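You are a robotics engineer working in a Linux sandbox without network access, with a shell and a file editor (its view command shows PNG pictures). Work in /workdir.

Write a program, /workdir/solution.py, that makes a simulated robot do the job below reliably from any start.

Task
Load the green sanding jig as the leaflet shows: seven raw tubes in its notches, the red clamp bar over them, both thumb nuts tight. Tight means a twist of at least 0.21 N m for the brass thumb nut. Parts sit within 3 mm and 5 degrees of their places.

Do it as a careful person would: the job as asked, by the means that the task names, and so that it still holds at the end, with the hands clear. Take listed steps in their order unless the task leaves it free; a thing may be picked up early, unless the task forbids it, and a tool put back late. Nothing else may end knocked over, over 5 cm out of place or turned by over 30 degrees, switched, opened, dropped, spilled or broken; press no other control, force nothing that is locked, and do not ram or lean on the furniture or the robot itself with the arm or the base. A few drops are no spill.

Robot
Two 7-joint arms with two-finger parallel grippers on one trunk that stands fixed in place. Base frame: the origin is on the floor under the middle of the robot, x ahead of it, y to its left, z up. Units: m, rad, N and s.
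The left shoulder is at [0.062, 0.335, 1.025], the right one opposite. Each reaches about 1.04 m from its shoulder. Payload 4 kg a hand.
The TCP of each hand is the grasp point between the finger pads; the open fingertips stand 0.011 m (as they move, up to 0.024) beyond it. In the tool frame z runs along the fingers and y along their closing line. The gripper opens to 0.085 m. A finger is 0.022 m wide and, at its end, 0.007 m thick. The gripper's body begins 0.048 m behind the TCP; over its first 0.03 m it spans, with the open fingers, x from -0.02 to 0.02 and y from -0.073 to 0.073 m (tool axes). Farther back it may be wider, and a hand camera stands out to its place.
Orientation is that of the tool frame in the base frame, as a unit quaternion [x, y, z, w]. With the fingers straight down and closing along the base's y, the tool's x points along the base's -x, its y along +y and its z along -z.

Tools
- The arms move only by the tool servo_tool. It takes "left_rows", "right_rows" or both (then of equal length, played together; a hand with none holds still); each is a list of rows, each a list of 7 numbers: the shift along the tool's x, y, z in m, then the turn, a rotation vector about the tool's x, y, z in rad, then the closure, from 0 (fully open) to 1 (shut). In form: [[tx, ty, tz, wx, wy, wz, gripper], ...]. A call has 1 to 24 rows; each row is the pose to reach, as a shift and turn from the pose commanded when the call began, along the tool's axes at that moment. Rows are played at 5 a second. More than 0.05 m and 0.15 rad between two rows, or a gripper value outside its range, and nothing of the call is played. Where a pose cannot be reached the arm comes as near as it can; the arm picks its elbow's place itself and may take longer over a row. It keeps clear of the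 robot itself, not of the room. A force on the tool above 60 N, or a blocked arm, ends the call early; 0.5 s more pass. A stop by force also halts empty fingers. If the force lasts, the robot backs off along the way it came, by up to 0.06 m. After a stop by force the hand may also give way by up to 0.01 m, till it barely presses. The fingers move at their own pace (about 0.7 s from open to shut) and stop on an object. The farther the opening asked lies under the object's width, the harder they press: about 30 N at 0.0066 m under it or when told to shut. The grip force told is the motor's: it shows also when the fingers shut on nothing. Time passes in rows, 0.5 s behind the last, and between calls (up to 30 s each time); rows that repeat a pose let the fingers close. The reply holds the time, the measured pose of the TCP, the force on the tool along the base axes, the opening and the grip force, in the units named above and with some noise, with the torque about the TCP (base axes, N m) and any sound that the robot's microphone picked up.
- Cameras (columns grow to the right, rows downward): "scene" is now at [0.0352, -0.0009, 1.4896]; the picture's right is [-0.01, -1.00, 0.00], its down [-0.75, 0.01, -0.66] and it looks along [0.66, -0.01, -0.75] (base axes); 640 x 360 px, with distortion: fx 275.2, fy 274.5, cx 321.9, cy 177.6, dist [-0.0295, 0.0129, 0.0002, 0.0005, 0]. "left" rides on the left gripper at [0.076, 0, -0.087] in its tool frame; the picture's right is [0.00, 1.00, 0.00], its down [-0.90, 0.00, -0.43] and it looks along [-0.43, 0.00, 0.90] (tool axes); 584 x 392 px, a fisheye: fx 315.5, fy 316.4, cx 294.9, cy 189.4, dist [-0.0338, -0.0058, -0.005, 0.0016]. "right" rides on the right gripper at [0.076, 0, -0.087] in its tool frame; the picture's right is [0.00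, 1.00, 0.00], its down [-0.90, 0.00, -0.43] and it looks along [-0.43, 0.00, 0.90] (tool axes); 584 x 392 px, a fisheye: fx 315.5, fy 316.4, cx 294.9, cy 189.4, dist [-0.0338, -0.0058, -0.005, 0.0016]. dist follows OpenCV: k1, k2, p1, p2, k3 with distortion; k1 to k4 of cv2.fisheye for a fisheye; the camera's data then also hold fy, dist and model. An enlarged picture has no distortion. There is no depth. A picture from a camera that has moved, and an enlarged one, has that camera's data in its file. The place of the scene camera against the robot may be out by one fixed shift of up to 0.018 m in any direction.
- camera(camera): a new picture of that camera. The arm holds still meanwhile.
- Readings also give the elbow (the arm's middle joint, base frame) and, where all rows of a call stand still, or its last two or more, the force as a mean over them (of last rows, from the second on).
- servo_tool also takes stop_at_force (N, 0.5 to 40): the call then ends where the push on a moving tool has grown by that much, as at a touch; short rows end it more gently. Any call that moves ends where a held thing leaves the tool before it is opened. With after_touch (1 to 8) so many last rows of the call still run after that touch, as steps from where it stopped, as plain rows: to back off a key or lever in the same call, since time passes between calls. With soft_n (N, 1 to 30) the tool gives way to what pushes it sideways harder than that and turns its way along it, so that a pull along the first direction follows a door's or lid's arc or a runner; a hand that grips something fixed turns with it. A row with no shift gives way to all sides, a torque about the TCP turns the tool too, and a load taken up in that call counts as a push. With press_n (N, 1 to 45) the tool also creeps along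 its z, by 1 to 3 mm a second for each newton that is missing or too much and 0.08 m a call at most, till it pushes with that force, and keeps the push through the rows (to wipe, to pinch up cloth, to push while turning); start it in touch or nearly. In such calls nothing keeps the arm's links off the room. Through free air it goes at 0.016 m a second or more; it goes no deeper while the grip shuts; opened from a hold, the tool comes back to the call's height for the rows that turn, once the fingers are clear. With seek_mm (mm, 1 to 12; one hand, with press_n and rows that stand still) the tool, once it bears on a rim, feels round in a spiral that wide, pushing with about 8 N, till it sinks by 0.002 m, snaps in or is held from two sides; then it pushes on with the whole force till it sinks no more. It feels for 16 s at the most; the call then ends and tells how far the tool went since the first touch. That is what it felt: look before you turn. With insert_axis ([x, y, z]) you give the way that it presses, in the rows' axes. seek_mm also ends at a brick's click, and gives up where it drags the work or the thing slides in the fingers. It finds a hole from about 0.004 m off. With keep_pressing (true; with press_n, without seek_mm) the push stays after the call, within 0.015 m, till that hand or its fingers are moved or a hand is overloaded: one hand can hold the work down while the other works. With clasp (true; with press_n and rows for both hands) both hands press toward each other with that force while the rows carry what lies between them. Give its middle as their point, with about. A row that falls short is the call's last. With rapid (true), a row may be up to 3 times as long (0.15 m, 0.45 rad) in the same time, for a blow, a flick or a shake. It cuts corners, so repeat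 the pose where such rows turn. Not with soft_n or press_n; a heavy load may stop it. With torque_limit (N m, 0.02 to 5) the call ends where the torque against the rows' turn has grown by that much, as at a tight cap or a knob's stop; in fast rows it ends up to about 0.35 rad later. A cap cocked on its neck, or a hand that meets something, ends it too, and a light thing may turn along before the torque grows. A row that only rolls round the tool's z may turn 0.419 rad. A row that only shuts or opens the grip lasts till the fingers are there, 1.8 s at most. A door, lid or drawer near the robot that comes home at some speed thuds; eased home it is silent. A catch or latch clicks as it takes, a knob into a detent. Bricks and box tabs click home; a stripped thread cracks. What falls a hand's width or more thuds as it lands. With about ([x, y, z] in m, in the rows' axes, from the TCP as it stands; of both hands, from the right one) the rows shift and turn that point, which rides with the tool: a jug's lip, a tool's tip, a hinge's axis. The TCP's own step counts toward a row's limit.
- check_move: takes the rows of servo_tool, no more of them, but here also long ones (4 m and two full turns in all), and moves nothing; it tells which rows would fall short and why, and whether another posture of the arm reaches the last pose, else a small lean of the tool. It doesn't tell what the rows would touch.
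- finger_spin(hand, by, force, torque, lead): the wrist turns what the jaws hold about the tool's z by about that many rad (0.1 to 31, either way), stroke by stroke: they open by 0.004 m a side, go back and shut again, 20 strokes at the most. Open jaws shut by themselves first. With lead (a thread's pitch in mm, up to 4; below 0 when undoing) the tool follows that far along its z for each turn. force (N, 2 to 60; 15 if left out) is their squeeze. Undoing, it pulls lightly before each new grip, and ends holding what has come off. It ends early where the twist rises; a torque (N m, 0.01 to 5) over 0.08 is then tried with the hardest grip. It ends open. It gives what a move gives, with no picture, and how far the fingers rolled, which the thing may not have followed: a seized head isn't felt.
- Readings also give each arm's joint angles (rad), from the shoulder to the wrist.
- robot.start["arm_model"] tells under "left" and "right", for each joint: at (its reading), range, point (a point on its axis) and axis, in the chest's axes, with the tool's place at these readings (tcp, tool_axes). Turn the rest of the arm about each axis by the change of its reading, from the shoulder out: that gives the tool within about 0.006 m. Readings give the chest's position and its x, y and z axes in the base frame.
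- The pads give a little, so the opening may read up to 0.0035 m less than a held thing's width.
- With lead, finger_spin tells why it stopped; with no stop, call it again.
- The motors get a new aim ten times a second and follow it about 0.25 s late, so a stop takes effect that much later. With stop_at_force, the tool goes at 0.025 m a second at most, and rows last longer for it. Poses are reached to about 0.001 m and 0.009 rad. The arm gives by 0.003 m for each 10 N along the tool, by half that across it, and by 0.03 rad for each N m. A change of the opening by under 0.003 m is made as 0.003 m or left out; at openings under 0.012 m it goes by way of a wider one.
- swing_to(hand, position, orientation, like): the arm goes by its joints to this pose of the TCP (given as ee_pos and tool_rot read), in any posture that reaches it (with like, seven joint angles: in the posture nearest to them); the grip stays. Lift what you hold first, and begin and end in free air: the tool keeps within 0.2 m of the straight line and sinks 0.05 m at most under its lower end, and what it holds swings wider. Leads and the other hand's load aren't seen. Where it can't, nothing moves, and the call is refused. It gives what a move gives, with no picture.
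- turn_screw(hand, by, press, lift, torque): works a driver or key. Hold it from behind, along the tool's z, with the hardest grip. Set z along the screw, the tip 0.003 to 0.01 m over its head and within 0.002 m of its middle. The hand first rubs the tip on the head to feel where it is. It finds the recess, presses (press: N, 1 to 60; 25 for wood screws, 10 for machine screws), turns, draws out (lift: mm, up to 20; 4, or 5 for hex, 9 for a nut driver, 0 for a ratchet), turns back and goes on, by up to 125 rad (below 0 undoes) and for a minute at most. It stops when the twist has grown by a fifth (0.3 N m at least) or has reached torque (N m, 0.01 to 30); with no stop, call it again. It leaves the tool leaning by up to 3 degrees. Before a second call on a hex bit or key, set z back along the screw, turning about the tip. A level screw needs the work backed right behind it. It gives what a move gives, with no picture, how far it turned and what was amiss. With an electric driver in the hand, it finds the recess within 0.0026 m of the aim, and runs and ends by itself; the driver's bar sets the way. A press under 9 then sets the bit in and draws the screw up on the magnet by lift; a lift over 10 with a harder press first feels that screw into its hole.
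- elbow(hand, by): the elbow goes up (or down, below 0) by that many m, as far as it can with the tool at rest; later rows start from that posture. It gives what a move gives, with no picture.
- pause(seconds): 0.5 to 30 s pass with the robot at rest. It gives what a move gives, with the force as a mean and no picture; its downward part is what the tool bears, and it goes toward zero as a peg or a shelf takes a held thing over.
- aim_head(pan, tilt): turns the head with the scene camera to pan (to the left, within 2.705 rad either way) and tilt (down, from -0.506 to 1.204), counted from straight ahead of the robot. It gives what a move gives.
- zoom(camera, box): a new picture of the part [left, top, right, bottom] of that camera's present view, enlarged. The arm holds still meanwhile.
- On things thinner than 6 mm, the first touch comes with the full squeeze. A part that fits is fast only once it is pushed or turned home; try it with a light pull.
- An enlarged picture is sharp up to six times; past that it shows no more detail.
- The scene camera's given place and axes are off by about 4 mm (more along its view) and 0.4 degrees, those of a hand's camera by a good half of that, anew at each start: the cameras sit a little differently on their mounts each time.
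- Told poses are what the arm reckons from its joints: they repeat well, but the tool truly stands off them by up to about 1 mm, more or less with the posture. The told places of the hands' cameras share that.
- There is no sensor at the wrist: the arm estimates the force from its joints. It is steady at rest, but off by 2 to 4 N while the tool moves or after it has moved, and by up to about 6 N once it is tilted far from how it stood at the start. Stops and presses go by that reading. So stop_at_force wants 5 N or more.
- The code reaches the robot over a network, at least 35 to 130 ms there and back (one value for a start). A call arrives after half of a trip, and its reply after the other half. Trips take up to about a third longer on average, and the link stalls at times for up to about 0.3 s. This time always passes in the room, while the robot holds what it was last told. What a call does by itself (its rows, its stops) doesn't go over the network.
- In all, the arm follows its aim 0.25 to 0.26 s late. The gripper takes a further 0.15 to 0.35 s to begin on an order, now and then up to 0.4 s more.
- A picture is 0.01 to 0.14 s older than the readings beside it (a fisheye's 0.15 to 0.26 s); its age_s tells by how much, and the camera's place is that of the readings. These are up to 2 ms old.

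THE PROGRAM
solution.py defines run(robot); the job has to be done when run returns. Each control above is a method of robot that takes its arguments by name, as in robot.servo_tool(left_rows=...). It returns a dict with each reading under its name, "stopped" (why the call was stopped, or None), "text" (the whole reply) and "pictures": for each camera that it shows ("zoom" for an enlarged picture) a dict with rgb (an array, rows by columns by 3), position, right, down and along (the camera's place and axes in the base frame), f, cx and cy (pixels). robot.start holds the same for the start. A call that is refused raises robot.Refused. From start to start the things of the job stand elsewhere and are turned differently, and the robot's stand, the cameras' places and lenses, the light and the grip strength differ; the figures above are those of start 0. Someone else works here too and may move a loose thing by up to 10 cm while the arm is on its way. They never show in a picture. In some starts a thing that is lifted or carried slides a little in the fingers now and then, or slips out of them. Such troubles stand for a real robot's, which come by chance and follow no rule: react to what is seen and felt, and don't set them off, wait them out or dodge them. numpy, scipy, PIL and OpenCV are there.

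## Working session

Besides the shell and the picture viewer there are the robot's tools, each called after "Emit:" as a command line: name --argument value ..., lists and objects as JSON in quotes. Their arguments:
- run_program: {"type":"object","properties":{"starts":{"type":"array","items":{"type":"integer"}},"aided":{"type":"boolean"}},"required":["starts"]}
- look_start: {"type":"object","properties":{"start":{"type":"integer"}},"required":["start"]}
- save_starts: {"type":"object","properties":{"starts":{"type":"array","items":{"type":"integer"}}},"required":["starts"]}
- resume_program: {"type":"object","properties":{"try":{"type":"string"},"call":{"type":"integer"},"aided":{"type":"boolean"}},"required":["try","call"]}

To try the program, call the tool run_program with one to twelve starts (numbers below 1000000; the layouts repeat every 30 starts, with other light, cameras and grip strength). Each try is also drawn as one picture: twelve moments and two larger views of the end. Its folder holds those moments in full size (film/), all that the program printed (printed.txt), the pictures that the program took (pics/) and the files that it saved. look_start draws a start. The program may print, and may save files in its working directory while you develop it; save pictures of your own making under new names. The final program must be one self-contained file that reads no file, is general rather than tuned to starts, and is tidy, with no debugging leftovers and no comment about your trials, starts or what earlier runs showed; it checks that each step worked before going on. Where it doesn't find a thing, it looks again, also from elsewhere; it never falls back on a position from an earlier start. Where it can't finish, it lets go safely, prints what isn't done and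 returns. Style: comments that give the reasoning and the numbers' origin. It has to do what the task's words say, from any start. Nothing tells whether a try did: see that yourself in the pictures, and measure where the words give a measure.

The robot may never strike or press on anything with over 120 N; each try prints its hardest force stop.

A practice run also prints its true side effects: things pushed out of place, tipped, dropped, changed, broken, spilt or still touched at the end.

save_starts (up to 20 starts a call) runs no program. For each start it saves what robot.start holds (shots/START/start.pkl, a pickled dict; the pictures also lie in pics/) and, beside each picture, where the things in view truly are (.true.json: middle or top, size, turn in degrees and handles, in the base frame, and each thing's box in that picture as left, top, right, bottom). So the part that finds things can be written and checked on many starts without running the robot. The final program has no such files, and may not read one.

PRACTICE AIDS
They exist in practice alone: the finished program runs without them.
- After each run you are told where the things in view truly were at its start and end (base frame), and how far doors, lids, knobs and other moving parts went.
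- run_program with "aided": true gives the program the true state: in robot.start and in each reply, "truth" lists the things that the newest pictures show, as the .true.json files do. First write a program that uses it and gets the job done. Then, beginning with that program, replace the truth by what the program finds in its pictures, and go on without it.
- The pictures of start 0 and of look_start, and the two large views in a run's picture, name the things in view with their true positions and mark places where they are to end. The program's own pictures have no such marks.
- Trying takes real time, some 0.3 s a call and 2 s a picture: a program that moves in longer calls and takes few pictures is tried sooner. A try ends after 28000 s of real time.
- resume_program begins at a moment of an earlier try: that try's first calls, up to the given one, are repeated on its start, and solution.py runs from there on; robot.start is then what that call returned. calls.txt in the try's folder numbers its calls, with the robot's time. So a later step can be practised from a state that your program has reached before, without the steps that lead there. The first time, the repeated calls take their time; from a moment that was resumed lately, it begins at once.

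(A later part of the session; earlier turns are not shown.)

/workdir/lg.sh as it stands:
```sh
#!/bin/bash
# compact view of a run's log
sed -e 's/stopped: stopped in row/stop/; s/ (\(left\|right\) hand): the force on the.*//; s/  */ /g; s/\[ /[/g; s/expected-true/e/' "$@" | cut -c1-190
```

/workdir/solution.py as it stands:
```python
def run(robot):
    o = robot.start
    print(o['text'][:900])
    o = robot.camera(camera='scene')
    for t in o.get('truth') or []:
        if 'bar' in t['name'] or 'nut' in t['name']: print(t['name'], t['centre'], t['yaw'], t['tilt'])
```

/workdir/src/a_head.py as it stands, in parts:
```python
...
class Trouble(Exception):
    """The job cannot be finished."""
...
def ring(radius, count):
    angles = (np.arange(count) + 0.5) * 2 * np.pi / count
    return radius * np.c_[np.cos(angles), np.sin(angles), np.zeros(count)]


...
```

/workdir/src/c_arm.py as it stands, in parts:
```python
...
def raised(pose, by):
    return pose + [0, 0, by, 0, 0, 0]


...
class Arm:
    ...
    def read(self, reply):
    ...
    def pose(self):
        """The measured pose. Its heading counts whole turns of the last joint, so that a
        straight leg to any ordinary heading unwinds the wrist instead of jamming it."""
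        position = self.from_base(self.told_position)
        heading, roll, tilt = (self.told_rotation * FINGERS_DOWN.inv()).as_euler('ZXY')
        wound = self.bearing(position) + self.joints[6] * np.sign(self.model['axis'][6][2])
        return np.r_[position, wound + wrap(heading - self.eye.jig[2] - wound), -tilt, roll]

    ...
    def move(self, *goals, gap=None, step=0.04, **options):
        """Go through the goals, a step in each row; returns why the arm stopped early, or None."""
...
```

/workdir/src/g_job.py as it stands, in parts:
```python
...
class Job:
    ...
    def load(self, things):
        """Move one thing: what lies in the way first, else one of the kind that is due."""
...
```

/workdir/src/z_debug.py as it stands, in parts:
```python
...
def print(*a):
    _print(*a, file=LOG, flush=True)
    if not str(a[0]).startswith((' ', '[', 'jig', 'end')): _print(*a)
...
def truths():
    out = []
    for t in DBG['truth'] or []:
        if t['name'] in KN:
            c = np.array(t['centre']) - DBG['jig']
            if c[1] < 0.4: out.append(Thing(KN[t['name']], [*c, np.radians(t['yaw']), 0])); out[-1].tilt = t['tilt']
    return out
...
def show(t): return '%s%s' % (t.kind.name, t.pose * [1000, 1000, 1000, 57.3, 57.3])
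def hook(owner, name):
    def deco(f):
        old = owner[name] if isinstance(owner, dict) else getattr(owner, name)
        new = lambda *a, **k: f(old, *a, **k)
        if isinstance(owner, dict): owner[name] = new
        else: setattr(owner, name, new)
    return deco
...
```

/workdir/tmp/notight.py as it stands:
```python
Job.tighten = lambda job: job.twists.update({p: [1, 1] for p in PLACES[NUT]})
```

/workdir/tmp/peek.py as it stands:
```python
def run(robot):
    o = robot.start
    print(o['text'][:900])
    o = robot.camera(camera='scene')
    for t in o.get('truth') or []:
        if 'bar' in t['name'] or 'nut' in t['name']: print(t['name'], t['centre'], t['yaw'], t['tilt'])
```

Emit:
resume_program --try "031_start1023" --call 184 --aided true

```text
start 1023: the program ran to its end; ended at 332 s after 1 calls; force stops 0; side effects: sj bar is still touched; picture: runs/035_start1023/film.png
truly, at the start (base frame, m): raw tube middle [0.66, -0.375, 0.762], turned -3.0 degrees; raw tube middle [0.662, -0.344, 0.762], turned -3.0 degrees; raw tube middle [0.664, -0.313, 0.762], turned -3.0 degrees; raw tube middle [0.665, -0.282, 0.762], turned -3.0 degrees; raw tube middle [0.667, -0.251, 0.762], turned -3.0 degrees; raw tube middle [0.669, -0.22, 0.762], turned -3.0 degrees; raw tube middle [0.73, 0.053, 0.757], turned -106.0 degrees; red clamp bar middle [0.676, 0.169, 0.746], turned -1.0 degrees; brass thumb nut middle [0.608, 0.25, 0.748], turned 18.0 degrees; brass thumb nut middle [0.772, 0.242, 0.748], turned -157.0 degrees; long wooden cradle middle [0.665, -0.282, 0.751], turned -3.0 degrees; leaflet middle [0.919, -0.022, 0.885], turned -90.0 degrees
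truly, at the end (base frame, m): raw tube middle [0.685, -0.106, 0.768], turned 0.0 degrees; raw tube middle [0.686, -0.078, 0.768], turned 0.0 degrees; raw tube middle [0.685, -0.05, 0.768], turned 0.0 degrees; raw tube middle [0.686, -0.022, 0.768], turned 0.0 degrees; raw tube middle [0.686, 0.007, 0.768], turned 0.0 degrees; raw tube middle [0.686, 0.035, 0.768], turned 0.0 degrees; raw tube middle [0.686, 0.062, 0.768], turned 0.0 degrees; red clamp bar middle [0.577, -0.023, 0.807], turned -90.0 degrees; brass thumb nut middle [0.608, 0.25, 0.748], turned 18.0 degrees; brass thumb nut middle [0.772, 0.242, 0.748], turned -157.0 degrees; long wooden cradle middle [0.665, -0.284, 0.751], turned -3.0 degrees; leaflet middle [0.919, -0.022, 0.885], turned -90.0 degrees
clock: 331.5
left_ee_pos: [0.5767, -0.0228, 0.8262]
left_tool_rot: [0.71, -0.704, 0.001, 0.0]
left_force: [-3.0, -1.8, -2.5]
left_moment: [0.3, -0.28, -0.07]
left_finger_gap: 0.024
left_grasp_force: 40.9
left_joint angles: [0.349, 1.028, -0.604, 1.054, 0.55, 1.203, 0.654]
left_elbow: [0.3991, 0.2131, 1.245]
right_ee_pos: [0.3897, -0.4095, 0.9706]
right_tool_rot: [1.0, -0.001, -0.001, 0.001]
right_force: [0.0, 0.9, 0.0]
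right_moment: [-0.21, -0.1, 0.04]
right_finger_gap: 0.0173
right_grasp_force: 0.0
right_joint angles: [-0.513, 0.182, -0.321, 1.93, 0.068, 1.04, 0.161]
right_elbow: [0.1219, -0.3712, 1.4391]
left joints allow a turn about the tool's z of: [2.618, -4.363]
chest position: [-0.0001, 0.0001, 1.025]
chest axes: [[1.0, 0.0, 0.0], [0.0, 1.0, 0.0], [0.0, 0.0, 1.0]]
head pan, tilt: [-0.002, 0.838]
stopped in row 11 (left hand): the force on the tool changed by as much as was asked;
red clamp bar [0.577, -0.023, 0.807] -90.0 1
brass thumb nut [0.608, 0.25, 0.748] 18.0 0
brass thumb nut [0.772, 0.242, 0.748] -157.0 0
```

Emit:
resume_program --try "031_start1023" --call 186 --aided true

```text
start 1023: the program ran to its end; ended at 337 s after 1 calls; force stops 0; side effects: sj bar is still touched; picture: runs/036_start1023/film.png
truly, at the start (base frame, m): raw tube middle [0.66, -0.375, 0.762], turned -3.0 degrees; raw tube middle [0.662, -0.344, 0.762], turned -3.0 degrees; raw tube middle [0.664, -0.313, 0.762], turned -3.0 degrees; raw tube middle [0.665, -0.282, 0.762], turned -3.0 degrees; raw tube middle [0.667, -0.251, 0.762], turned -3.0 degrees; raw tube middle [0.669, -0.22, 0.762], turned -3.0 degrees; raw tube middle [0.73, 0.053, 0.757], turned -106.0 degrees; red clamp bar middle [0.676, 0.169, 0.746], turned -1.0 degrees; brass thumb nut middle [0.608, 0.25, 0.748], turned 18.0 degrees; brass thumb nut middle [0.772, 0.242, 0.748], turned -157.0 degrees; long wooden cradle middle [0.665, -0.282, 0.751], turned -3.0 degrees; leaflet middle [0.919, -0.022, 0.885], turned -90.0 degrees
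truly, at the end (base frame, m): raw tube middle [0.685, -0.106, 0.768], turned 0.0 degrees; raw tube middle [0.686, -0.078, 0.768], turned 0.0 degrees; raw tube middle [0.685, -0.05, 0.768], turned 0.0 degrees; raw tube middle [0.686, -0.022, 0.768], turned 0.0 degrees; raw tube middle [0.686, 0.007, 0.768], turned 0.0 degrees; raw tube middle [0.686, 0.035, 0.768], turned 0.0 degrees; raw tube middle [0.686, 0.062, 0.768], turned 0.0 degrees; red clamp bar middle [0.575, -0.021, 0.793], turned -89.0 degrees; brass thumb nut middle [0.608, 0.25, 0.748], turned 18.0 degrees; brass thumb nut middle [0.772, 0.242, 0.748], turned -157.0 degrees; long wooden cradle middle [0.665, -0.284, 0.751], turned -3.0 degrees; leaflet middle [0.919, -0.022, 0.885], turned -90.0 degrees
clock: 336.9
left_ee_pos: [0.5754, -0.0202, 0.8125]
left_tool_rot: [0.711, -0.703, 0.017, 0.018]
left_force: [-3.0, -1.1, -6.1]
left_moment: [0.27, -0.09, 0.04]
left_finger_gap: 0.024
left_grasp_force: 40.9
left_joint angles: [0.309, 1.028, -0.614, 1.119, 0.536, 1.117, 0.661]
left_elbow: [0.4031, 0.2271, 1.245]
right_ee_pos: [0.3898, -0.4095, 0.9707]
right_tool_rot: [1.0, -0.001, -0.001, 0.001]
right_force: [-0.1, 1.1, 0.1]
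right_moment: [-0.21, -0.11, 0.04]
right_finger_gap: 0.0173
right_grasp_force: 0.0
right_joint angles: [-0.513, 0.182, -0.321, 1.93, 0.068, 1.04, 0.161]
right_elbow: [0.1219, -0.3712, 1.4391]
left joints allow a turn about the tool's z of: [2.618, -4.538]
chest position: [-0.0, 0.0001, 1.025]
chest axes: [[1.0, 0.0, -0.0001], [0.0, 1.0, 0.0], [0.0001, 0.0, 1.0]]
head pan, tilt: [-0.002, 0.838]
stopped in row 4 (left hand): the force on the tool changed by as much as w
red clamp bar [0.575, -0.021, 0.793] -89.0 7
brass thumb nut [0.608, 0.25, 0.748] 18.0 0
brass thumb nut [0.772, 0.242, 0.748] -157.0 0
```

```bash
cd /workdir
cat > mkres2.py <<'EOF'
"""solution.py for resume_program without stored calibration: mkres2.py START [body.py ...]"""
import sys,pickle,glob
s=int(sys.argv[1])%30
st=pickle.load(open(f'shots/{s}/start.pkl','rb'))
code=''.join(open(f).read() for f in sorted(glob.glob('src/[a-k]_*.py')))+f'''
_run = run
def run(robot):
    start=dict(robot.pause(seconds=0.5))
    start['arm_model']={st['arm_model']!r}
    start['pictures']={{n:robot.camera(camera=n)['pictures'][n] for n in ('left','right','scene')}}
    robot.start=start
    (go if 'go' in globals() else _run)(robot)
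'''+open('src/z_debug.py').read()+''.join(open(f).read() for f in sys.argv[2:])
open('solution.py','w').write(code)
EOF
sed -n '172,215p' runs/031_start1029/calls.txt | tr '\n' ';'; ls runs/031_start1029/pics | tr '\n' ' ' | cut -c1-2500 | tail -c 900
```

```text
172 316.9 s zoom;173 318.5 s servo_tool;174 318.6 s zoom;175 320.6 s servo_tool;176 323.2 s servo_tool;177 325.8 s servo_tool;178 327.2 s servo_tool;179 327.4 s zoom;180 330.0 s servo_tool;181 331.5 s servo_tool;182 332.8 s servo_tool;183 335.4 s servo_tool;184 337.4 s servo_tool;185 337.6 s zoom;186 337.7 s zoom;187 344.6 s servo_tool;188 347.6 s servo_tool;189 347.8 s zoom;190 349.2 s servo_tool;191 349.3 s zoom;192 353.2 s servo_tool;193 355.8 s servo_tool;194 359.6 s servo_tool;195 362.6 s servo_tool;196 364.0 s servo_tool;197 366.3 s servo_tool;198 369.3 s servo_tool;199 371.9 s servo_tool;200 372.1 s zoom;201 372.2 s zoom;202 379.6 s servo_tool;203 382.6 s servo_tool;204 382.8 s zoom;205 384.4 s servo_tool;206 384.6 s zoom;207 388.3 s servo_tool;208 391.1 s servo_tool;209 394.7 s servo_tool;210 397.3 s servo_tool;211 398.8 s servo_tool;212 401.0 s servo_tool;213 404.1 s servo_tool;214 406.7 s servo_tool;215 406.8 s zoom;2_zoom.json 222_zoom.png 225_zoom.json 225_zoom.png 228_zoom.json 228_zoom.png 238_zoom.json 238_zoom.png 239_zoom.json 239_zoom.png 242_zoom.json 242_zoom.png 244_zoom.json 244_zoom.png 254_zoom.json 254_zoom.png 255_zoom.json 255_zoom.png 259_zoom.json 259_zoom.png 261_zoom.json 261_zoom.png 271_zoom.json 271_zoom.png 272_zoom.json 272_zoom.png 275_zoom.json 275_zoom.png 277_zoom.json 277_zoom.png 287_zoom.json 287_zoom.png 288_zoom.json 288_zoom.png 291_zoom.json 291_zoom.png 293_zoom.json 293_zoom.png 298_zoom.json 298_zoom.png 299_zoom.json 299_zoom.png 302_zoom.json 302_zoom.png 304_zoom.json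 304_zoom.png 308_zoom.json 308_zoom.png 309_zoom.json 309_zoom.png 313_zoom.json 313_zoom.png 315_zoom.json 315_zoom.png 319_zoom.json 319_zoom.png 320_zoom.json 320_zoom.png 323_zoom.json 323_zoom.png 325_zoom.json 325_zoom.png 330_zoom.json 330_zoom.png 331_zoom.json 331_zoom.png 334_zoom.j
```

```bash
cd /workdir && cat > tmp/dragdbg.py <<'EOF'
@hook(Job, 'drag')
def _(old, job, arm, *poses):
    print('      drag', poses[1][:3] * 1000, (poses[2] - poses[1])[:2] * 1000, poses[1][3:]); old(job, arm, *poses)
    print('      dragged to', (arm.pose - poses[2])[:3] * 1000, 'gap', arm.gap)
EOF
python3 mkres2.py 1029 tmp/notight.py tmp/dragdbg.py && python3 -m py_compile solution.py
```

```text
(no output)
```

Emit:
resume_program --try "031_start1029" --call 184 --aided true

```text
start 1029: the program ran to its end; ended at 561 s after 132 calls; force stops 0; side effects: none; picture: runs/037_start1029/film.png
truly, at the start (base frame, m): raw tube middle [0.675, -0.271, 0.762], turned -1.0 degrees; raw tube middle [0.676, -0.24, 0.762], turned -1.0 degrees; raw tube middle [0.677, -0.209, 0.762], turned -1.0 degrees; raw tube middle [0.72, 0.132, 0.757], turned 62.0 degrees; raw tube middle [0.678, -0.147, 0.762], turned -1.0 degrees; raw tube middle [0.679, -0.116, 0.762], turned -1.0 degrees; raw tube middle [0.679, -0.085, 0.762], turned -1.0 degrees; red clamp bar middle [0.675, 0.258, 0.746], turned -2.0 degrees; brass thumb nut middle [0.644, 0.351, 0.748], turned -169.0 degrees; brass thumb nut middle [0.788, 0.321, 0.748], turned -68.0 degrees; long wooden cradle middle [0.677, -0.178, 0.751], turned -1.0 degrees
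truly, at the end (base frame, m): raw tube middle [0.684, -0.006, 0.768], turned 0.0 degrees; raw tube middle [0.685, 0.022, 0.768], turned 0.0 degrees; raw tube middle [0.686, 0.05, 0.768], turned 0.0 degrees; raw tube middle [0.684, 0.162, 0.768], turned 0.0 degrees; raw tube middle [0.685, 0.079, 0.768], turned 0.0 degrees; raw tube middle [0.684, 0.107, 0.768], turned 0.0 degrees; raw tube middle [0.685, 0.134, 0.768], turned 0.0 degrees; red clamp bar middle [0.576, 0.079, 0.78], turned -90.0 degrees; brass thumb nut middle [0.575, 0.191, 0.802], turned 169.0 degrees; brass thumb nut middle [0.575, -0.035, 0.802], turned -114.0 degrees; long wooden cradle middle [0.677, -0.178, 0.751], turned -1.0 degrees
Looking again: the fingers do not hold the bar
Done: the jig is loaded and both nuts are tight.
```

```bash
cd /workdir && ./lg.sh runs/037_start1029/log.txt | head -60
```

```text
jig [685. 78. 740.] [-11.8 -4.6 -1.5] [0. -0.4 -1.4] [0.3 0.3 0. ] t 396 0.69 0.58 0.58
[45] t 396 survey ctttttttbnn seated [3.4 0.6 2.5 1.9 1.5 1.3 0.9] moved []
 located bar[-31.1 147. 6. 1.2 -0. ] err [-0.1 0. -0. ] h3 t0 -> ('[-0.1 -0.8 0. ] h5 t0', 'sup 0.73', 'p0')
 drag [-31.1 146.2 36. ] [-0.6 25. ] [0. 0. 0.]
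 [53] stop 8
 [54] MOVED bar[-31. 147. 6. 1. 0.] -> bar[-29. 169. 6. 0. 0.] hand 31 -> 38
 dragged to [2.1 -2.3 0.7] gap 0.0
[60] t 429 survey ctttttttbnn seated [3.3 0.7 0.6 2.5 1.3 0.7 1. ] moved ['bar[-29. 169. 6. -1. 0.]']
 located bar[-29.2 169.8 6. -0.7 0. ] err [-0.2 0.8 0. ] h5 t0 -> ('[-0.2 0. 0. ] h6 t0', 'sup 0.90', 'p0')
 [65] left along 0 tilt 0.00 beyond 19.5 open 42 h -1 roll 0.0 -> bar[-110. 0. 40.3 -90. -0. ] roll 0.0 via 0
 [67] MOVED bar[-29. 169. 6. -1. 0.] -> bar[-82. 219. 6. -1. 0.] hand 105 -> 57
Looking again: the fingers do not hold the bar
[75] t 454 survey ctttttttbnn seated [3.3 0.6 0.7 1.6 1.2 0.8 2.3] moved ['bar[-82. 219. 6. -1. 0.]']
 located bar[-81.6 219.5 6. -0.6 -0. ] err [0.4 0.5 -0. ] h7 t0 -> ('[0.1 -0.1 0. ] h7 t0', 'sup 0.92', 'p0')
 [80] left along 0 tilt 0.00 beyond 19.5 open 42 h -1 roll 0.0 -> bar[-110. 0. 40.3 -90. -0. ] roll 0.0 via 0
 end bar 0.50 -0.50 0.50 -0.26
 [87] carried gap 23.9 e [0. -1. 0.] h0 t0
 put e [-1. -1. 0.3] h0 t0
[95] t 492 survey cbnnttttttt seated [0.3 0. 0. 0. 0. 0. 0. 0. ] moved ['bar[-109. 1. 40. -90. 0.]']
 located nut[-42.4 272.3 8. 0. 0. ] err [-1.4 -0.7 -0. ] h0 t0 -> ('[-0. -0.5 -0. ] h0 t0', 'sup 0.89', 'p0')
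 [100] left along 0 tilt 0.00 beyond 17.5 open 46 h -0 roll 0.0 -> nut[-110. 113. 62. -22.5 0. ] roll 0.0 via 0
 [105] carried gap 27.9 e [0. 0. 0.] h0 t0
 [106] stop 15
 put e [0. 0. -0.] h0 t0
[112] t 524 survey cbnnttttttt seated [1. 1.8 0. 0. 0. 0. 0. 0. 0. ] moved ['nut[-110. 113. 62. 169. 0.]']
 nutx [-1.7 -0.6] False
 located nut[101.2 241.9 8. 0. 0. ] err [-1.8 -1.1 -0. ] h0 t0 -> ('[-0. -0.4 -0. ] h0 t0', 'sup 0.90', 'p0')
 [117] left along 0 tilt 0.15 beyond 19.5 open 46 h -0 roll 0.0 -> nut[-110. -113. 62. -45. 0.] roll 0.0 via 0
 [123] carried gap 28.5 e [0. 1. 1.] h0 t0
 [124] stop 16
 put e [0. 0. -0.] h0 t0
[130] t 559 survey cbnnttttttt seated [0.4 1.7 1.6 0. 0. 0. 0. 0. 0. 0. ] moved ['nut[-110. -113. 62. -114. 0.]']
 nutx [-1.6 -0.5] False
 nutx [-1.6 0.2] False
[132] t 559 survey cbnnttttttt seated [0.4 1.7 1.6 0. 0. 0. 0. 0. 0. 0. ] moved []
 nutx [-1.6 -0.5] False
 nutx [-1.6 0.2] False
Done: the jig is loaded and both nuts are tight.
end t 559 real 232 ['tube[-1. -84. 28. 0. 0.]', 'tube[0. -56. 28. 0. 0.]', 'tube[1. -28. 28. 0. 0.]', 'tube[-1. 84. 28. 0. 0.]', 'tube[0. 1. 28. 0. 0.]', 'tube[-1. 29. 28. 0. 0.]', 'tube[0. 
```

```bash
cd /workdir && cat > tmp/peek.py <<'EOF'
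def run(robot):
    o = robot.start
    print(*[l for l in o['text'].split('\n') if l.startswith(('left_ee', 'left_tool', 'left_fo', 'left_fi', 'stop', 'the '))], sep=' | ')
    o = robot.camera(camera='scene')
    for t in o.get('truth') or []:
        if 'bar' in t['name']: print(t['name'], t['centre'], t['yaw'], t['tilt'])
EOF
cp tmp/peek.py solution.py
```

```text
(no output)
```

Emit:
resume_program --try "031_start1029" --call 195 --aided true

```text
start 1029: the program ran to its end; ended at 363 s after 1 calls; force stops 0; side effects: sj bar is still touched; picture: runs/038_start1029/film.png
truly, at the start (base frame, m): raw tube middle [0.675, -0.271, 0.762], turned -1.0 degrees; raw tube middle [0.676, -0.24, 0.762], turned -1.0 degrees; raw tube middle [0.677, -0.209, 0.762], turned -1.0 degrees; raw tube middle [0.72, 0.132, 0.757], turned 62.0 degrees; raw tube middle [0.678, -0.147, 0.762], turned -1.0 degrees; raw tube middle [0.679, -0.116, 0.762], turned -1.0 degrees; raw tube middle [0.679, -0.085, 0.762], turned -1.0 degrees; red clamp bar middle [0.675, 0.258, 0.746], turned -2.0 degrees; brass thumb nut middle [0.644, 0.351, 0.748], turned -169.0 degrees; brass thumb nut middle [0.788, 0.321, 0.748], turned -68.0 degrees; long wooden cradle middle [0.677, -0.178, 0.751], turned -1.0 degrees
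truly, at the end (base frame, m): raw tube middle [0.684, -0.006, 0.768], turned 0.0 degrees; raw tube middle [0.685, 0.022, 0.768], turned 0.0 degrees; raw tube middle [0.686, 0.05, 0.768], turned 0.0 degrees; raw tube middle [0.684, 0.162, 0.768], turned 0.0 degrees; raw tube middle [0.685, 0.079, 0.768], turned 0.0 degrees; raw tube middle [0.684, 0.107, 0.768], turned 0.0 degrees; raw tube middle [0.685, 0.134, 0.768], turned 0.0 degrees; red clamp bar middle [0.654, 0.225, 0.746], turned 1.0 degrees; brass thumb nut middle [0.644, 0.351, 0.748], turned -169.0 degrees; brass thumb nut middle [0.788, 0.321, 0.748], turned -68.0 degrees; leaflet middle [0.919, 0.078, 0.885], turned -90.0 degrees; long wooden cradle middle [0.677, -0.178, 0.751], turned -1.0 degrees
left_ee_pos: [0.3895, 0.4094, 0.9701] | left_tool_rot: [1.0, 0.0, 0.003, -0.001] | left_force: [-1.6, 0.4, 0.4] | left_finger_gap: 0.0059
red clamp bar [0.654, 0.225, 0.746] 1.0 0
```

Emit:
resume_program --try "031_start1029" --call 196 --aided true

```text
start 1029: the program ran to its end; ended at 364 s after 1 calls; force stops 0; side effects: sj bar is still touched; picture: runs/039_start1029/film.png
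truly, at the start (base frame, m): raw tube middle [0.675, -0.271, 0.762], turned -1.0 degrees; raw tube middle [0.676, -0.24, 0.762], turned -1.0 degrees; raw tube middle [0.677, -0.209, 0.762], turned -1.0 degrees; raw tube middle [0.72, 0.132, 0.757], turned 62.0 degrees; raw tube middle [0.678, -0.147, 0.762], turned -1.0 degrees; raw tube middle [0.679, -0.116, 0.762], turned -1.0 degrees; raw tube middle [0.679, -0.085, 0.762], turned -1.0 degrees; red clamp bar middle [0.675, 0.258, 0.746], turned -2.0 degrees; brass thumb nut middle [0.644, 0.351, 0.748], turned -169.0 degrees; brass thumb nut middle [0.788, 0.321, 0.748], turned -68.0 degrees; long wooden cradle middle [0.677, -0.178, 0.751], turned -1.0 degrees
truly, at the end (base frame, m): raw tube middle [0.684, -0.006, 0.768], turned 0.0 degrees; raw tube middle [0.685, 0.022, 0.768], turned 0.0 degrees; raw tube middle [0.686, 0.05, 0.768], turned 0.0 degrees; raw tube middle [0.684, 0.162, 0.768], turned 0.0 degrees; raw tube middle [0.685, 0.079, 0.768], turned 0.0 degrees; raw tube middle [0.684, 0.107, 0.768], turned 0.0 degrees; raw tube middle [0.685, 0.134, 0.768], turned 0.0 degrees; red clamp bar middle [0.654, 0.224, 0.746], turned 2.0 degrees; brass thumb nut middle [0.644, 0.351, 0.748], turned -169.0 degrees; brass thumb nut middle [0.788, 0.321, 0.748], turned -68.0 degrees; leaflet middle [0.919, 0.078, 0.885], turned -90.0 degrees; long wooden cradle middle [0.677, -0.178, 0.751], turned -1.0 degrees
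left_ee_pos: [0.3895, 0.4095, 0.9701] | left_tool_rot: [1.0, 0.0, 0.003, -0.001] | left_force: [-1.5, 0.3, 0.4] | left_finger_gap: 0.0059
red clamp bar [0.654, 0.224, 0.746] 2.0 0
```

```bash
cd /workdir && sed -i "s/'left_ee', 'left_tool', 'left_fo', 'left_fi'/'right_ee', 'right_tool', 'right_fo', 'right_fi'/" tmp/peek.py && cat > tmp/e2.py <<'EOF'
@hook(Job, 'load')
def _(old, job, things):
    if not DBG.get('once'): job.setbacks = 1; DBG['once'] = 1
    if job.setbacks > 5 or job.empty[0].kind is NUT: raise Trouble('enough')
    old(job, things)
@hook(Arm, 'play')
def _(old, arm, rows, **k):
    r = old(arm, rows, **k)
    if arm.pose[2] < 0.06 and DBG['jig'] is not None: print('        ', arm.side, arm.pose * [1000, 1000, 1000, 57.3, 57.3, 57.3], k, [show(t) for t in truths() if t.kind is BAR])
    return r
EOF
python3 mkres2.py 1029 tmp/notight.py tmp/dragdbg.py tmp/e2.py && python3 -m py_compile solution.py
```

```text
(no output)
```

Emit:
resume_program --try "031_start1029" --call 184 --aided true

```text
start 1029: the program ran to its end; ended at 506 s after 95 calls; force stops 0; side effects: none; picture: runs/040_start1029/film.png
truly, at the start (base frame, m): raw tube middle [0.675, -0.271, 0.762], turned -1.0 degrees; raw tube middle [0.676, -0.24, 0.762], turned -1.0 degrees; raw tube middle [0.677, -0.209, 0.762], turned -1.0 degrees; raw tube middle [0.72, 0.132, 0.757], turned 62.0 degrees; raw tube middle [0.678, -0.147, 0.762], turned -1.0 degrees; raw tube middle [0.679, -0.116, 0.762], turned -1.0 degrees; raw tube middle [0.679, -0.085, 0.762], turned -1.0 degrees; red clamp bar middle [0.675, 0.258, 0.746], turned -2.0 degrees; brass thumb nut middle [0.644, 0.351, 0.748], turned -169.0 degrees; brass thumb nut middle [0.788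, 0.321, 0.748], turned -68.0 degrees; long wooden cradle middle [0.677, -0.178, 0.751], turned -1.0 degrees
truly, at the end (base frame, m): raw tube middle [0.684, -0.006, 0.768], turned 0.0 degrees; raw tube middle [0.685, 0.022, 0.768], turned 0.0 degrees; raw tube middle [0.686, 0.05, 0.768], turned 0.0 degrees; raw tube middle [0.684, 0.162, 0.768], turned 0.0 degrees; raw tube middle [0.685, 0.079, 0.768], turned 0.0 degrees; raw tube middle [0.684, 0.107, 0.768], turned 0.0 degrees; raw tube middle [0.685, 0.134, 0.768], turned 0.0 degrees; red clamp bar middle [0.575, 0.078, 0.78], turned -90.0 degrees; brass thumb nut middle [0.644, 0.351, 0.748], turned -169.0 degrees; brass thumb nut middle [0.788, 0.321, 0.748], turned -68.0 degrees; long wooden cradle middle [0.677, -0.178, 0.751], turned -1.0 degrees
Not done, as enough: 2 nut(s) not in place, the left nut not tight, the right nut not tight.
```

```bash
cd /workdir && ./lg.sh runs/040_start1029/log.txt | head -60
```

```text
jig [685. 78. 740.] [-12. -4.5 -1.6] [0.2 -0.6 -0.3] [0.2 0.4 0.5] t 396 0.68 0.59 0.59
[45] t 396 survey ctttttttbnn seated [3.2 0.9 0.8 2. 1.4 1.1 1. ] moved []
 located bar[-31. 147.1 6. 1.2 0. ] err [-0. 0.1 0. ] h3 t0 -> ('[-1.4 -0.9 5.2] h5 t0', 'sup 0.86', 'p2')
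 drag [-53.1 145.6 41.3] [-0.6 25. ] [0. 0.6 0. ]
 right [-53.2 145.7 49.2 1.3 34.6 0.1] {'stop_at_force': 10} ['bar[-31. 147. 6. 1. 0.]']
 right [-52.9 146.2 37.2 1.3 34.7 0.2] {'stop_at_force': 6} ['bar[-31. 147. 6. 1. 0.]']
 dragged to [0.7 -24.4 -4.1] gap 0.0
 right [-53.2 146.2 37.5 1.4 34.6 0. ] {} ['bar[-31. 147. 6. 1. 0.]']
[60] t 432 survey ctttttttbnn seated [1.2 0.8 1.9 0.7 1.4 0.9 1.2] moved []
 located bar[-30.9 147. 6. 1.2 0. ] err [0.1 -0. 0. ] h4 t0 -> ('[-0.9 -1. 4.5] h6 t0', 'sup 0.92', 'p1')
 drag [-52.6 145.5 40.6] [-0.6 25. ] [0. 0.6 0. ]
 [68] MOVED bar[-31. 147. 6. 1. 0.] -> bar[-83. 197. 6. 2. 0.] hand 112 -> 48
 right [-53.1 145.6 48.6 1.1 34.4 -0.1] {'stop_at_force': 10} ['bar[-83. 197. 6. 2. 0.]']
 right [-52.8 145.8 32.6 1.3 34.4 -0. ] {'stop_at_force': 6} ['bar[-83. 197. 6. 2. 0.]']
 dragged to [0.4 -24.7 -8. ] gap 0.0
 right [-52.8 145.7 32.6 1.1 34.4 -0.1] {} ['bar[-83. 197. 6. 2. 0.]']
[75] t 467 survey ctttttttbnn seated [1.2 0.7 0.8 1.7 1. 1.5 1.4] moved ['bar[-83. 197. 6. 2. 0.]']
 located bar[-83. 197.1 6. 1.6 0. ] err [-0. 0.1 0. ] h-8 t0 -> ('[0.1 -0.5 0. ] h-8 t0', 'sup 0.92', 'p0')
 [80] left along 0 tilt 0.00 beyond 19.5 open 42 h 2 roll 0.0 -> bar[-110. 0. 40.3 -90. -0. ] roll 0.0 via 0
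 left [-83. 196.2 24.8 1.5 0.1 -0. ] {'stop_at_force': 10} ['bar[-83. 197. 6. 2. 0.]']
 left [-82.7 196.1 25. 1.5 0.2 -0. ] {} ['bar[-83. 196. 6. 2. 0.]']
 end bar 0.50 -0.50 0.50 -0.50
 [87] carried gap 23.9 e [-1. 0. 0.] h0 t0
 left [-109.5 -0.4 59.5 -90.1 0.2 0. ] {'stop_at_force': 6} ['bar[-109. 0. 40. -90. 0.]']
 left [-110. 0.3 59.8 -90.3 0.2 -0.2] {} ['bar[-110. 0. 40. -90. 0.]']
 put e [0. 0. 0.3] h0 t0
[95] t 506 survey cbnnttttttt seated [0.8 0. 0. 0. 0. 0. 0. 0. ] moved ['bar[-110. 0. 40. -90. 0.]']
Not done, as enough: 2 nut(s) not in place, the left nut not tight, the right nut not tight.
end t 506 real 126 ['tube[-1. -84. 28. 0. 0.]', 'tube[0. -56. 28. 0. 0.]', 'tube[1. -28. 28. 0. 0.]', 'tube[-1. 84. 28. 0. 0.]', 'tube[0. 1. 28. 0. 0.]', 'tube[-1. 29. 28. 0. 0.]', 'tube[0. 
```

```bash
cd /workdir
cat tmp/drops.py; for d in runs/026_* runs/028_*; do grep -h -E "located nut" $d/log.txt | grep -v "t0 ->" | ./lg.sh | head -2; done; python3 - <<'EOF'
import pickle,glob,json
for f in sorted(glob.glob('runs/026_*/views.pkl')+glob.glob('runs/028_*/views.pkl')+glob.glob('runs/030_start316/views.pkl')):
    D=pickle.load(open(f,'rb')); seen=set()
    for d in D['log']:
        for t in d['truth'] or []:
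            if 'nut' in t['name'] and t['tilt']>3 and t['centre'][1]-D['jig'][1]<0.4:
                k=(tuple(t['centre']),t['tilt'],t['yaw'])
                if k not in seen: seen.add(k); print(f[5:17],d['n'],d['cam'],[round(1000*(a-b)) for a,b in zip(t['centre'],D['jig'])],t['tilt'],t['yaw'],t.get('size'))
print(t)
EOF
```

```text
import random
RND = random.Random()
PLAN = {}
@hook(Job, 'find_jig')
def _(old, job):
    old(job); RND.seed(int(job.arms[0].told_position[0] * 1e6) + int(job.head.jig[1] * 1e7))
    PLAN.update({TUBE: [RND.randrange(0, 4), RND.randrange(5, 8)], BAR: [0], NUT: [RND.randrange(2)]})
COUNT = {TUBE: 0, BAR: 0, NUT: 0}
CUR = {}
@hook(Job, 'pick')
def _(old, job, t):
    k = t.grip.kind
    CUR['drop'] = t if COUNT[k] in PLAN[k] else None
    COUNT[k] += 1
    old(job, t)
@hook(Arm, 'go')
def _(old, arm, *goals, **o):
    t = CUR.get('drop')
    if t and o.get('step') == 0.025:
        CUR['drop'] = None
        path = steps(arm.pose, goals, 0.025); i = RND.randrange(1, len(path))
        old(arm, *path[:i + 1], step=0.04)
        arm.set_gap(t.grip.width + 0.008); arm.set_gap(0)
        print('      DROP', t.grip.kind.name, '%d/%d' % (i, len(path)), arm.pose[:3] * 1000)
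        raise Setback('dropped on purpose')
    old(arm, *goals, **o)
 located nut[8.3 261.1 8. 0. 0. ] err [2.3 4.1 -6. ] h0 t90 -> ('[1.8 5.2 -6. ] h0 t90', 'sup 0.44', 'p0')
 located nut[-0.7 269.1 8. 0. 0. ] err [-0.7 8.1 -6. ] h0 t90 -> ('[-0.6 5.3 -6. ] h0 t90', 'sup 0.45', 'p0')
 located nut[55.4 231.4 8. 0. 0. ] err no truth -> ('no truth', 'sup 0.90', 'p0')
 located nut[-67.9 -3.7 18. 0. 0. ] err [16.1 1.3 -30. ] h0 t150 -> ('[-1.5 -0.4 -5.6] h0 t150', 'sup 0.73', 'p0')
 located nut[14.4 11.6 18. 0. 0. ] err [14.4 0.6 -21. ] h0 t149 -> ('[0.7 -2.2 -7.4] h0 t149', 'sup 0.90', 'p0')
 located nut[14.6 11.6 18. 0. 0. ] err [14.6 0.6 -21. ] h0 t149 -> ('[-0.1 -1.9 -6.9] h0 t149', 'sup 0.90', 'p0')
 located nut[-36.6 75.4 18. 0. 0. ] err [14.4 1.4 -20. ] h0 t44 -> ('[-0.6 -2.3 -1.7] h0 t44', 'sup 0.72', 'p0')
 located nut[-37.1 74.7 18. 0. 0. ] err [13.9 0.7 -20. ] h0 t35 -> ('[-0.9 -2.7 -1.7] h0 t35', 'sup 0.69', 'p0')
 located nut[8.7 141.3 8. 0. 0. ] err [1.7 1.3 -4. ] h0 t36 -> ('[0.4 0.5 -4. ] h0 t36', 'sup 0.79', 'p0')
 located nut[-43.9 140.3 8. 0. 0. ] err [0.1 -0.7 -5. ] h0 t156 -> ('[-0.4 -0.3 -5. ] h0 t156', 'sup 0.86', 'p0')
 located nut[-66.8 106.6 18. 0. 0. ] err [-5.8 -1.4 -0. ] h0 t180 -> ('[-1.4 -0.1 -4.5] h0 t180', 'sup 0.90', 'p0')
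 located nut[-66.6 106.8 18. 0. 0. ] err [-5.6 -1.2 -0. ] h0 t180 -> ('[-1.4 -0.2 -0. ] h0 t180', 'sup 0.69', 'p0')
 located nut[-40. 139.3 8. 0. 0. ] err [1. 1.3 -4. ] h0 t43 -> ('[-0.2 1.2 -4. ] h0 t43', 'sup 0.55', 'p0')
 located nut[-136.8 -379. 8. 0. 0. ] err [-0.8 -0. -6. ] h0 t90 -> ('[-6.4 0.3 -6. ] h0 t90', 'sup 0.41', 'p0')
026_start100 266 scene [6, 257, 14] 90 -29.0 [0.029, 0.029, 0.016]
026_start100 282 scene [0, 261, 14] 90 0.0 [0.029, 0.029, 0.016]
026_start100 298 scene [0, 267, 14] 90 0.0 [0.029, 0.029, 0.016]
026_start100 332 scene [1, 271, 14] 90 -23.0 [0.029, 0.029, 0.016]
026_start100 358 scene [0, 276, 14] 90 0.0 [0.029, 0.029, 0.016]
026_start100 374 scene [0, 280, 14] 90 0.0 [0.029, 0.029, 0.016]
026_start100 391 scene [0, 284, 14] 90 0.0 [0.029, 0.029, 0.016]
026_start100 408 scene [0, 289, 14] 90 0.0 [0.029, 0.029, 0.016]
026_start100 424 scene [0, 295, 14] 90 0.0 [0.029, 0.029, 0.016]
026_start100 440 scene [0, 301, 14] 90 0.0 [0.029, 0.029, 0.016]
026_start100 456 scene [0, 307, 14] 90 0.0 [0.029, 0.029, 0.016]
026_start100 472 scene [0, 313, 14] 90 0.0 [0.029, 0.029, 0.016]
026_start102 242 scene [-829, -87, -726] 90 -107.0 [0.029, 0.029, 0.016]
026_start103 283 scene [-110, -113, 62] 180 -127.0 [0.029, 0.029, 0.016]
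026_start105 277 scene [-84, -5, 48] 150 -143.0 [0.029, 0.029, 0.016]
026_start105 294 scene [-107, -116, 66] 150 173.0 [0.029, 0.029, 0.016]
026_start106 274 scene [0, 11, 39] 149 -138.0 [0.029, 0.029, 0.016]
026_start108 276 scene [-51, 74, 38] 44 -145.0 [0.029, 0.029, 0.016]
026_start108 296 scene [-51, 74, 38] 35 -131.0 [0.029, 0.029, 0.016]
026_start108 311 scene [-53, 68, 35] 126 109.0 [0.029, 0.029, 0.016]
026_start111 278 scene [7, 140, 12] 36 -33.0 [0.029, 0.029, 0.016]
026_start111 296 scene [-113, -110, 64] 35 12.0 [0.029, 0.029, 0.016]
028_start120 416 scene [-44, 141, 13] 156 -102.0 [0.029, 0.029, 0.016]
028_start120 467 scene [-110, -113, 62] 180 -62.0 [0.029, 0.029, 0.016]
028_start125 338 scene [-61, 108, 18] 180 -22.0 [0.029, 0.029, 0.016]
028_start125 363 scene [-61, 122, 18] 180 -23.0 [0.029, 0.029, 0.016]
028_start125 426 scene [-110, -113, 62] 180 -65.0 [0.029, 0.029, 0.016]
028_start143 487 scene [-41, 138, 12] 43 100.0 [0.029, 0.029, 0.016]
028_start143 538 scene [-136, -379, 14] 90 85.0 [0.029, 0.029, 0.016]
028_start143 556 scene [-98, -110, 60] 90 113.0 [0.029, 0.029, 0.016]
030_start316 205 scene [-105, 271, 8] 180 90.0 [0.029, 0.029, 0.016]
030_start316 222 scene [-110, 113, 62] 180 64.0 [0.029, 0.029, 0.016]
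030_start316 583 scene [-110, 113, 54] 180 53.0 [0.029, 0.029, 0.016]
{'name': 'long wooden cradle', 'centre': [0.673, -0.189, 0.751], 'size': [0.208, 0.218, 0.022], 'yaw': 1.0, 'tilt': 0, 'foot_top_z': [0.74, 0.762]}
```

```bash
cd /workdir && cat > tmp/e3.py <<'EOF'
def go(robot):
    robot = Spy(robot)
    arm = Arm(robot, 'left', (0.685, -0.022, 0)); arm.closure = 1.0
    DBG['jig'] = np.array([0.685, -0.022, 0.74])
    robot.camera(camera='scene')
    def bar():
        robot.pause(seconds=0.5)
        t = [t for t in truths() if t.kind is BAR][0]
        return t
    def st(tag):
        t = bar(); print('    %s bar %s tilt %s hand %s' % (tag, t.pose[:4] * [1000, 1000, 1000, 57.3], t.tilt, arm.pose * [1000, 1000, 1000, 57.3, 57.3, 57.3])); return t
    top = arm.pose; top[3:] = -np.pi / 2, 0, 0
    PROBES = np.vstack([[0, 0, 0], ring(0.002, 6), ring(0.004, 12)])
    for dx, dy, dyaw in TESTS:
        put = np.r_[-0.110 + dx / 1000, dy / 1000, 0.0598, -np.pi / 2 + np.radians(dyaw), 0, 0]
        print(' test', dx, dy, dyaw)
        arm.go(np.r_[put[:2], top[2], put[3:]]); st('over')
        for i, shift in enumerate(PROBES):
            pose = raised(put, 0.0227) + np.r_[shift, 0, 0, 0]
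            arm.go(raised(pose, 0.01), step=0.005)
            if not arm.move(pose, step=0.002, stop_at_force=TOUCH):
                st('probe %d' % i)
                sway = np.array([0.003, 0, 0, 0, 0, 0])
                arm.move(pose + sway, pose - sway, pose, step=0.001)
                st('swayed')
                put = np.r_[arm.pose[:2], put[2:]]
                s = arm.move(raised(put, 0.019), step=0.002, stop_at_force=TOUCH)
                t = st('deeper')
                if t.tilt < 3:
                    s = arm.move(raised(put, -0.002), step=0.002, stop_at_force=TOUCH); st('down')
                break
        else: print('    not found')
        if arm.move(np.r_[arm.pose[:2], top[2], put[3:]], step=0.005, stop_at_force=20): st('stuck'); break
TESTS = [(0, 0, 0), (1, 0, 0), (1.5, -0.5, 0.3), (2, 0, 0), (0, 2, 0), (1, 0, 0.6), (-1.5, 1, -0.5), (3, 1, 0.3), (0, 0, 1.0), (-2.5, -2.5, 0)]
EOF
python3 mkres2.py 1023 tmp/e3.py && python3 -m py_compile solution.py
```

```text
(no output)
```

Emit:
resume_program --try "031_start1023" --call 183 --aided true

```text
start 1023: the program ran to its end; ended at 563 s after 139 calls; force stops 0; side effects: sj bar is still touched; picture: runs/041_start1023/film.png
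truly, at the start (base frame, m): raw tube middle [0.66, -0.375, 0.762], turned -3.0 degrees; raw tube middle [0.662, -0.344, 0.762], turned -3.0 degrees; raw tube middle [0.664, -0.313, 0.762], turned -3.0 degrees; raw tube middle [0.665, -0.282, 0.762], turned -3.0 degrees; raw tube middle [0.667, -0.251, 0.762], turned -3.0 degrees; raw tube middle [0.669, -0.22, 0.762], turned -3.0 degrees; raw tube middle [0.73, 0.053, 0.757], turned -106.0 degrees; red clamp bar middle [0.676, 0.169, 0.746], turned -1.0 degrees; brass thumb nut middle [0.608, 0.25, 0.748], turned 18.0 degrees; brass thumb nut middle [0.772, 0.242, 0.748], turned -157.0 degrees; long wooden cradle middle [0.665, -0.282, 0.751], turned -3.0 degrees; leaflet middle [0.919, -0.022, 0.885], turned -90.0 degrees
truly, at the end (base frame, m): raw tube middle [0.685, -0.106, 0.768], turned 0.0 degrees; raw tube middle [0.686, -0.078, 0.768], turned 0.0 degrees; raw tube middle [0.685, -0.05, 0.768], turned 0.0 degrees; raw tube middle [0.686, -0.022, 0.768], turned 0.0 degrees; raw tube middle [0.686, 0.007, 0.768], turned 0.0 degrees; raw tube middle [0.686, 0.035, 0.768], turned 0.0 degrees; raw tube middle [0.686, 0.062, 0.768], turned 0.0 degrees; red clamp bar middle [0.574, -0.024, 0.822], turned -90.0 degrees; brass thumb nut middle [0.608, 0.25, 0.748], turned 18.0 degrees; brass thumb nut middle [0.772, 0.242, 0.748], turned -157.0 degrees; long wooden cradle middle [0.665, -0.284, 0.751], turned -3.0 degrees; leaflet middle [0.919, -0.022, 0.885], turned -90.0 degrees
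```

```bash
cd /workdir && ./lg.sh $(ls -d runs/*_start1023 | tail -1)/log.txt | grep -v "stop [0-9]" | head -90
```

```text
 test 0 0 0
 over bar [-110. 0. 82. -90.] tilt 0 hand [-110.2 -0.2 101.6 -90.1 -0.1 0.1]
 probe 0 bar [-110. 0. 63. -90.] tilt 0 hand [-110.1 -0.2 82. -90.1 -0.1 0.1]
 swayed bar [-110. 0. 62. -90.] tilt 0 hand [-110.2 0.2 82. -90.1 -0.1 0.1]
 deeper bar [-110. 0. 59. -90.] tilt 0 hand [-109.7 0.1 79. -90.1 -0.1 0.1]
 down bar [-110. -1. 40. -90.] tilt 0 hand [-110.4 -0.5 60.2 -90.2 -0.1 0.1]
 test 1 0 0
 over bar [-109. 0. 81. -90.] tilt 0 hand [-109.4 0.4 101.6 -90.2 0.3 -0.2]
 probe 0 bar [-109. 0. 63. -90.] tilt 0 hand [-109.1 -0.2 82.3 -90. 0.2 -0.2]
 swayed bar [-109. 1. 62. -90.] tilt 0 hand [-109.2 0.6 82.1 -90. 0.2 0. ]
 deeper bar [-109. 0. 59. -90.] tilt 0 hand [-109.2 0.6 78.3 -90. 0.2 0. ]
 down bar [-109. 0. 40. -90.] tilt 0 hand [-109.1 0.5 60.2 -90. 0.1 0.1]
 test 1.5 -0.5 0.3
 over bar [-109. -1. 82. -90.] tilt 0 hand [-108.5 -0.9 101.3 -89.5 0.2 -0. ]
 probe 0 bar [-108. 0. 64. -90.] tilt 2 hand [-107.9 -0.6 84.1 -89.5 0.6 -0. ]
 swayed bar [-110. 0. 62. -90.] tilt 2 hand [-108.7 0. 82.1 -90. -0.5 -0.2]
 deeper bar [-109. 1. 59. -90.] tilt 2 hand [-109.2 0.7 78.2 -89.8 -0.6 -0.2]
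 down bar [-109. 0. 43. -90.] tilt 1 hand [-109.1 -0.3 61.9 -89.8 -0.8 0.3]
 test 2 0 0
 over bar [-108. 0. 83. -90.] tilt 2 hand [-108.1 0.4 102.5 -89.8 0.2 -0.1]
 probe 3 bar [-110. 1. 63. -90.] tilt 0 hand [-110.1 0.5 82.1 -90. -0.2 -0.1]
 swayed bar [-110. 1. 63. -90.] tilt 0 hand [-110. 1. 82.1 -90. 0.2 0.2]
 deeper bar [-110. 1. 60. -90.] tilt 0 hand [-109.8 0.7 79.2 -90. 0.2 0.2]
 down bar [-109. 1. 41. -90.] tilt 0 hand [-109.5 0.8 60. -89.8 -0.2 -0.1]
 test 0 2 0
 over bar [-109. 2. 82. -90.] tilt 0 hand [-109.4 1.9 102. -89.8 -0.2 -0.1]
 probe 0 bar [-110. 1. 63. -90.] tilt 0 hand [-109.9 0.9 82.2 -90. 0.1 -0.1]
 swayed bar [-110. 1. 63. -90.] tilt 0 hand [-110.1 1. 82.3 -89.8 0.2 -0.1]
 deeper bar [-110. 1. 59. -90.] tilt 0 hand [-110. 1. 78.8 -89.9 0.1 -0.1]
 down bar [-111. 1. 41. -90.] tilt 0 hand [-110.4 0.9 60. -90. -0.2 0. ]
 test 1 0 0.6
 over bar [-109. 0. 82. -89.] tilt 0 hand [-108.6 0.1 101.5 -89.5 -0. 0. ]
 probe 0 bar [-109. -1. 65. -89.] tilt 1 hand [-108.7 -0.7 84.4 -89.4 0.8 0.2]
 swayed bar [-110. 0. 62. -90.] tilt 2 hand [-109.6 0.1 81.3 -89.5 -0.2 0. ]
 deeper bar [-110. 0. 59. -90.] tilt 2 hand [-109.8 0. 78.5 -89.5 -0.2 0. ]
 down bar [-110. 0. 41. -90.] tilt 1 hand [-109.9 -0.3 60.7 -89.5 -0.9 0.2]
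 test -1.5 1 -0.5
 over bar [-111. 1. 81. -91.] tilt 2 hand [-111.3 1.3 101.1 -90.4 0.2 0.1]
 probe 0 bar [-111. 1. 64. -91.] tilt 2 hand [-111.2 0.7 83. -90.3 0.6 0.1]
 swayed bar [-111. 1. 63. -90.] tilt 2 hand [-110.7 1.1 82.1 -90. 0.1 0.2]
 deeper bar [-111. 1. 59. -90.] tilt 2 hand [-110.7 0.7 78.3 -90.2 -0. 0.2]
 down bar [-110. 1. 42. -90.] tilt 1 hand [-110.3 0.5 61.2 -90.3 -0.6 0.3]
 test 3 1 0.3
 over bar [-107. 1. 82. -90.] tilt 1 hand [-107.2 1.2 100.8 -90.1 -0.1 -0.1]
 probe 3 bar [-108. 1. 65. -90.] tilt 1 hand [-108.1 1.3 84.3 -89.7 0.9 -0.1]
 swayed bar [-110. 1. 62. -90.] tilt 1 hand [-109.9 1.1 80.7 -89.7 -0.2 0. ]
 deeper bar [-110. 1. 59. -90.] tilt 1 hand [-110.4 0.9 78.4 -90. -0.2 0.1]
 down bar [-111. 1. 56. -90.] tilt 1 hand [-110.5 0.9 75.8 -90. -0.4 0.1]
 test 0 0 1.0
 over bar [-110. 0. 84. -89.] tilt 2 hand [-109.6 0.4 102.4 -88.9 0.2 -0.1]
 probe 0 bar [-109. 0. 64. -89.] tilt 2 hand [-109.2 0.6 83.7 -89.2 0.2 -0. ]
 swayed bar [-110. 0. 64. -89.] tilt 2 hand [-109.9 0.5 82.7 -89.4 0. 0.2]
 deeper bar [-110. 0. 59. -89.] tilt 1 hand [-110.1 0.1 78.3 -89.3 -0.2 0. ]
 down bar [-110. 1. 43. -90.] tilt 1 hand [-110. 0.4 61.4 -89. -0.5 0. ]
 test -2.5 -2.5 0
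 over bar [-112. -2. 83. -90.] tilt 2 hand [-112.5 -2.2 101.9 -89.8 -0.1 0.1]
 probe 1 bar [-111. -1. 63. -90.] tilt 0 hand [-110.6 -0.9 81.7 -90. -0.2 0.1]
 swayed bar [-111. -1. 64. -90.] tilt 0 hand [-110.9 -1.2 82.8 -89.8 -0.2 0.1]
 deeper bar [-111. -1. 60. -90.] tilt 0 hand [-110.4 -1.1 78.8 -90. -0.4 0.1]
 down bar [-110. -1. 52. -90.] tilt 0 hand [-110.1 -1.1 72.2 -90. -0.2 0.1]
end t 563 real 196 ['tube[0. -84. 28. 0. 0.]', 'tube[1. -56. 28. 0. 0.]', 'tube[0. -28. 28. 0. 0.]', 'tube[1. 0. 28. 0. 0.]', 'tube[1. 29. 28. 0. 0.]', 'tube[1. 57. 28. 0. 0.]', 'tube[1. 84.
```

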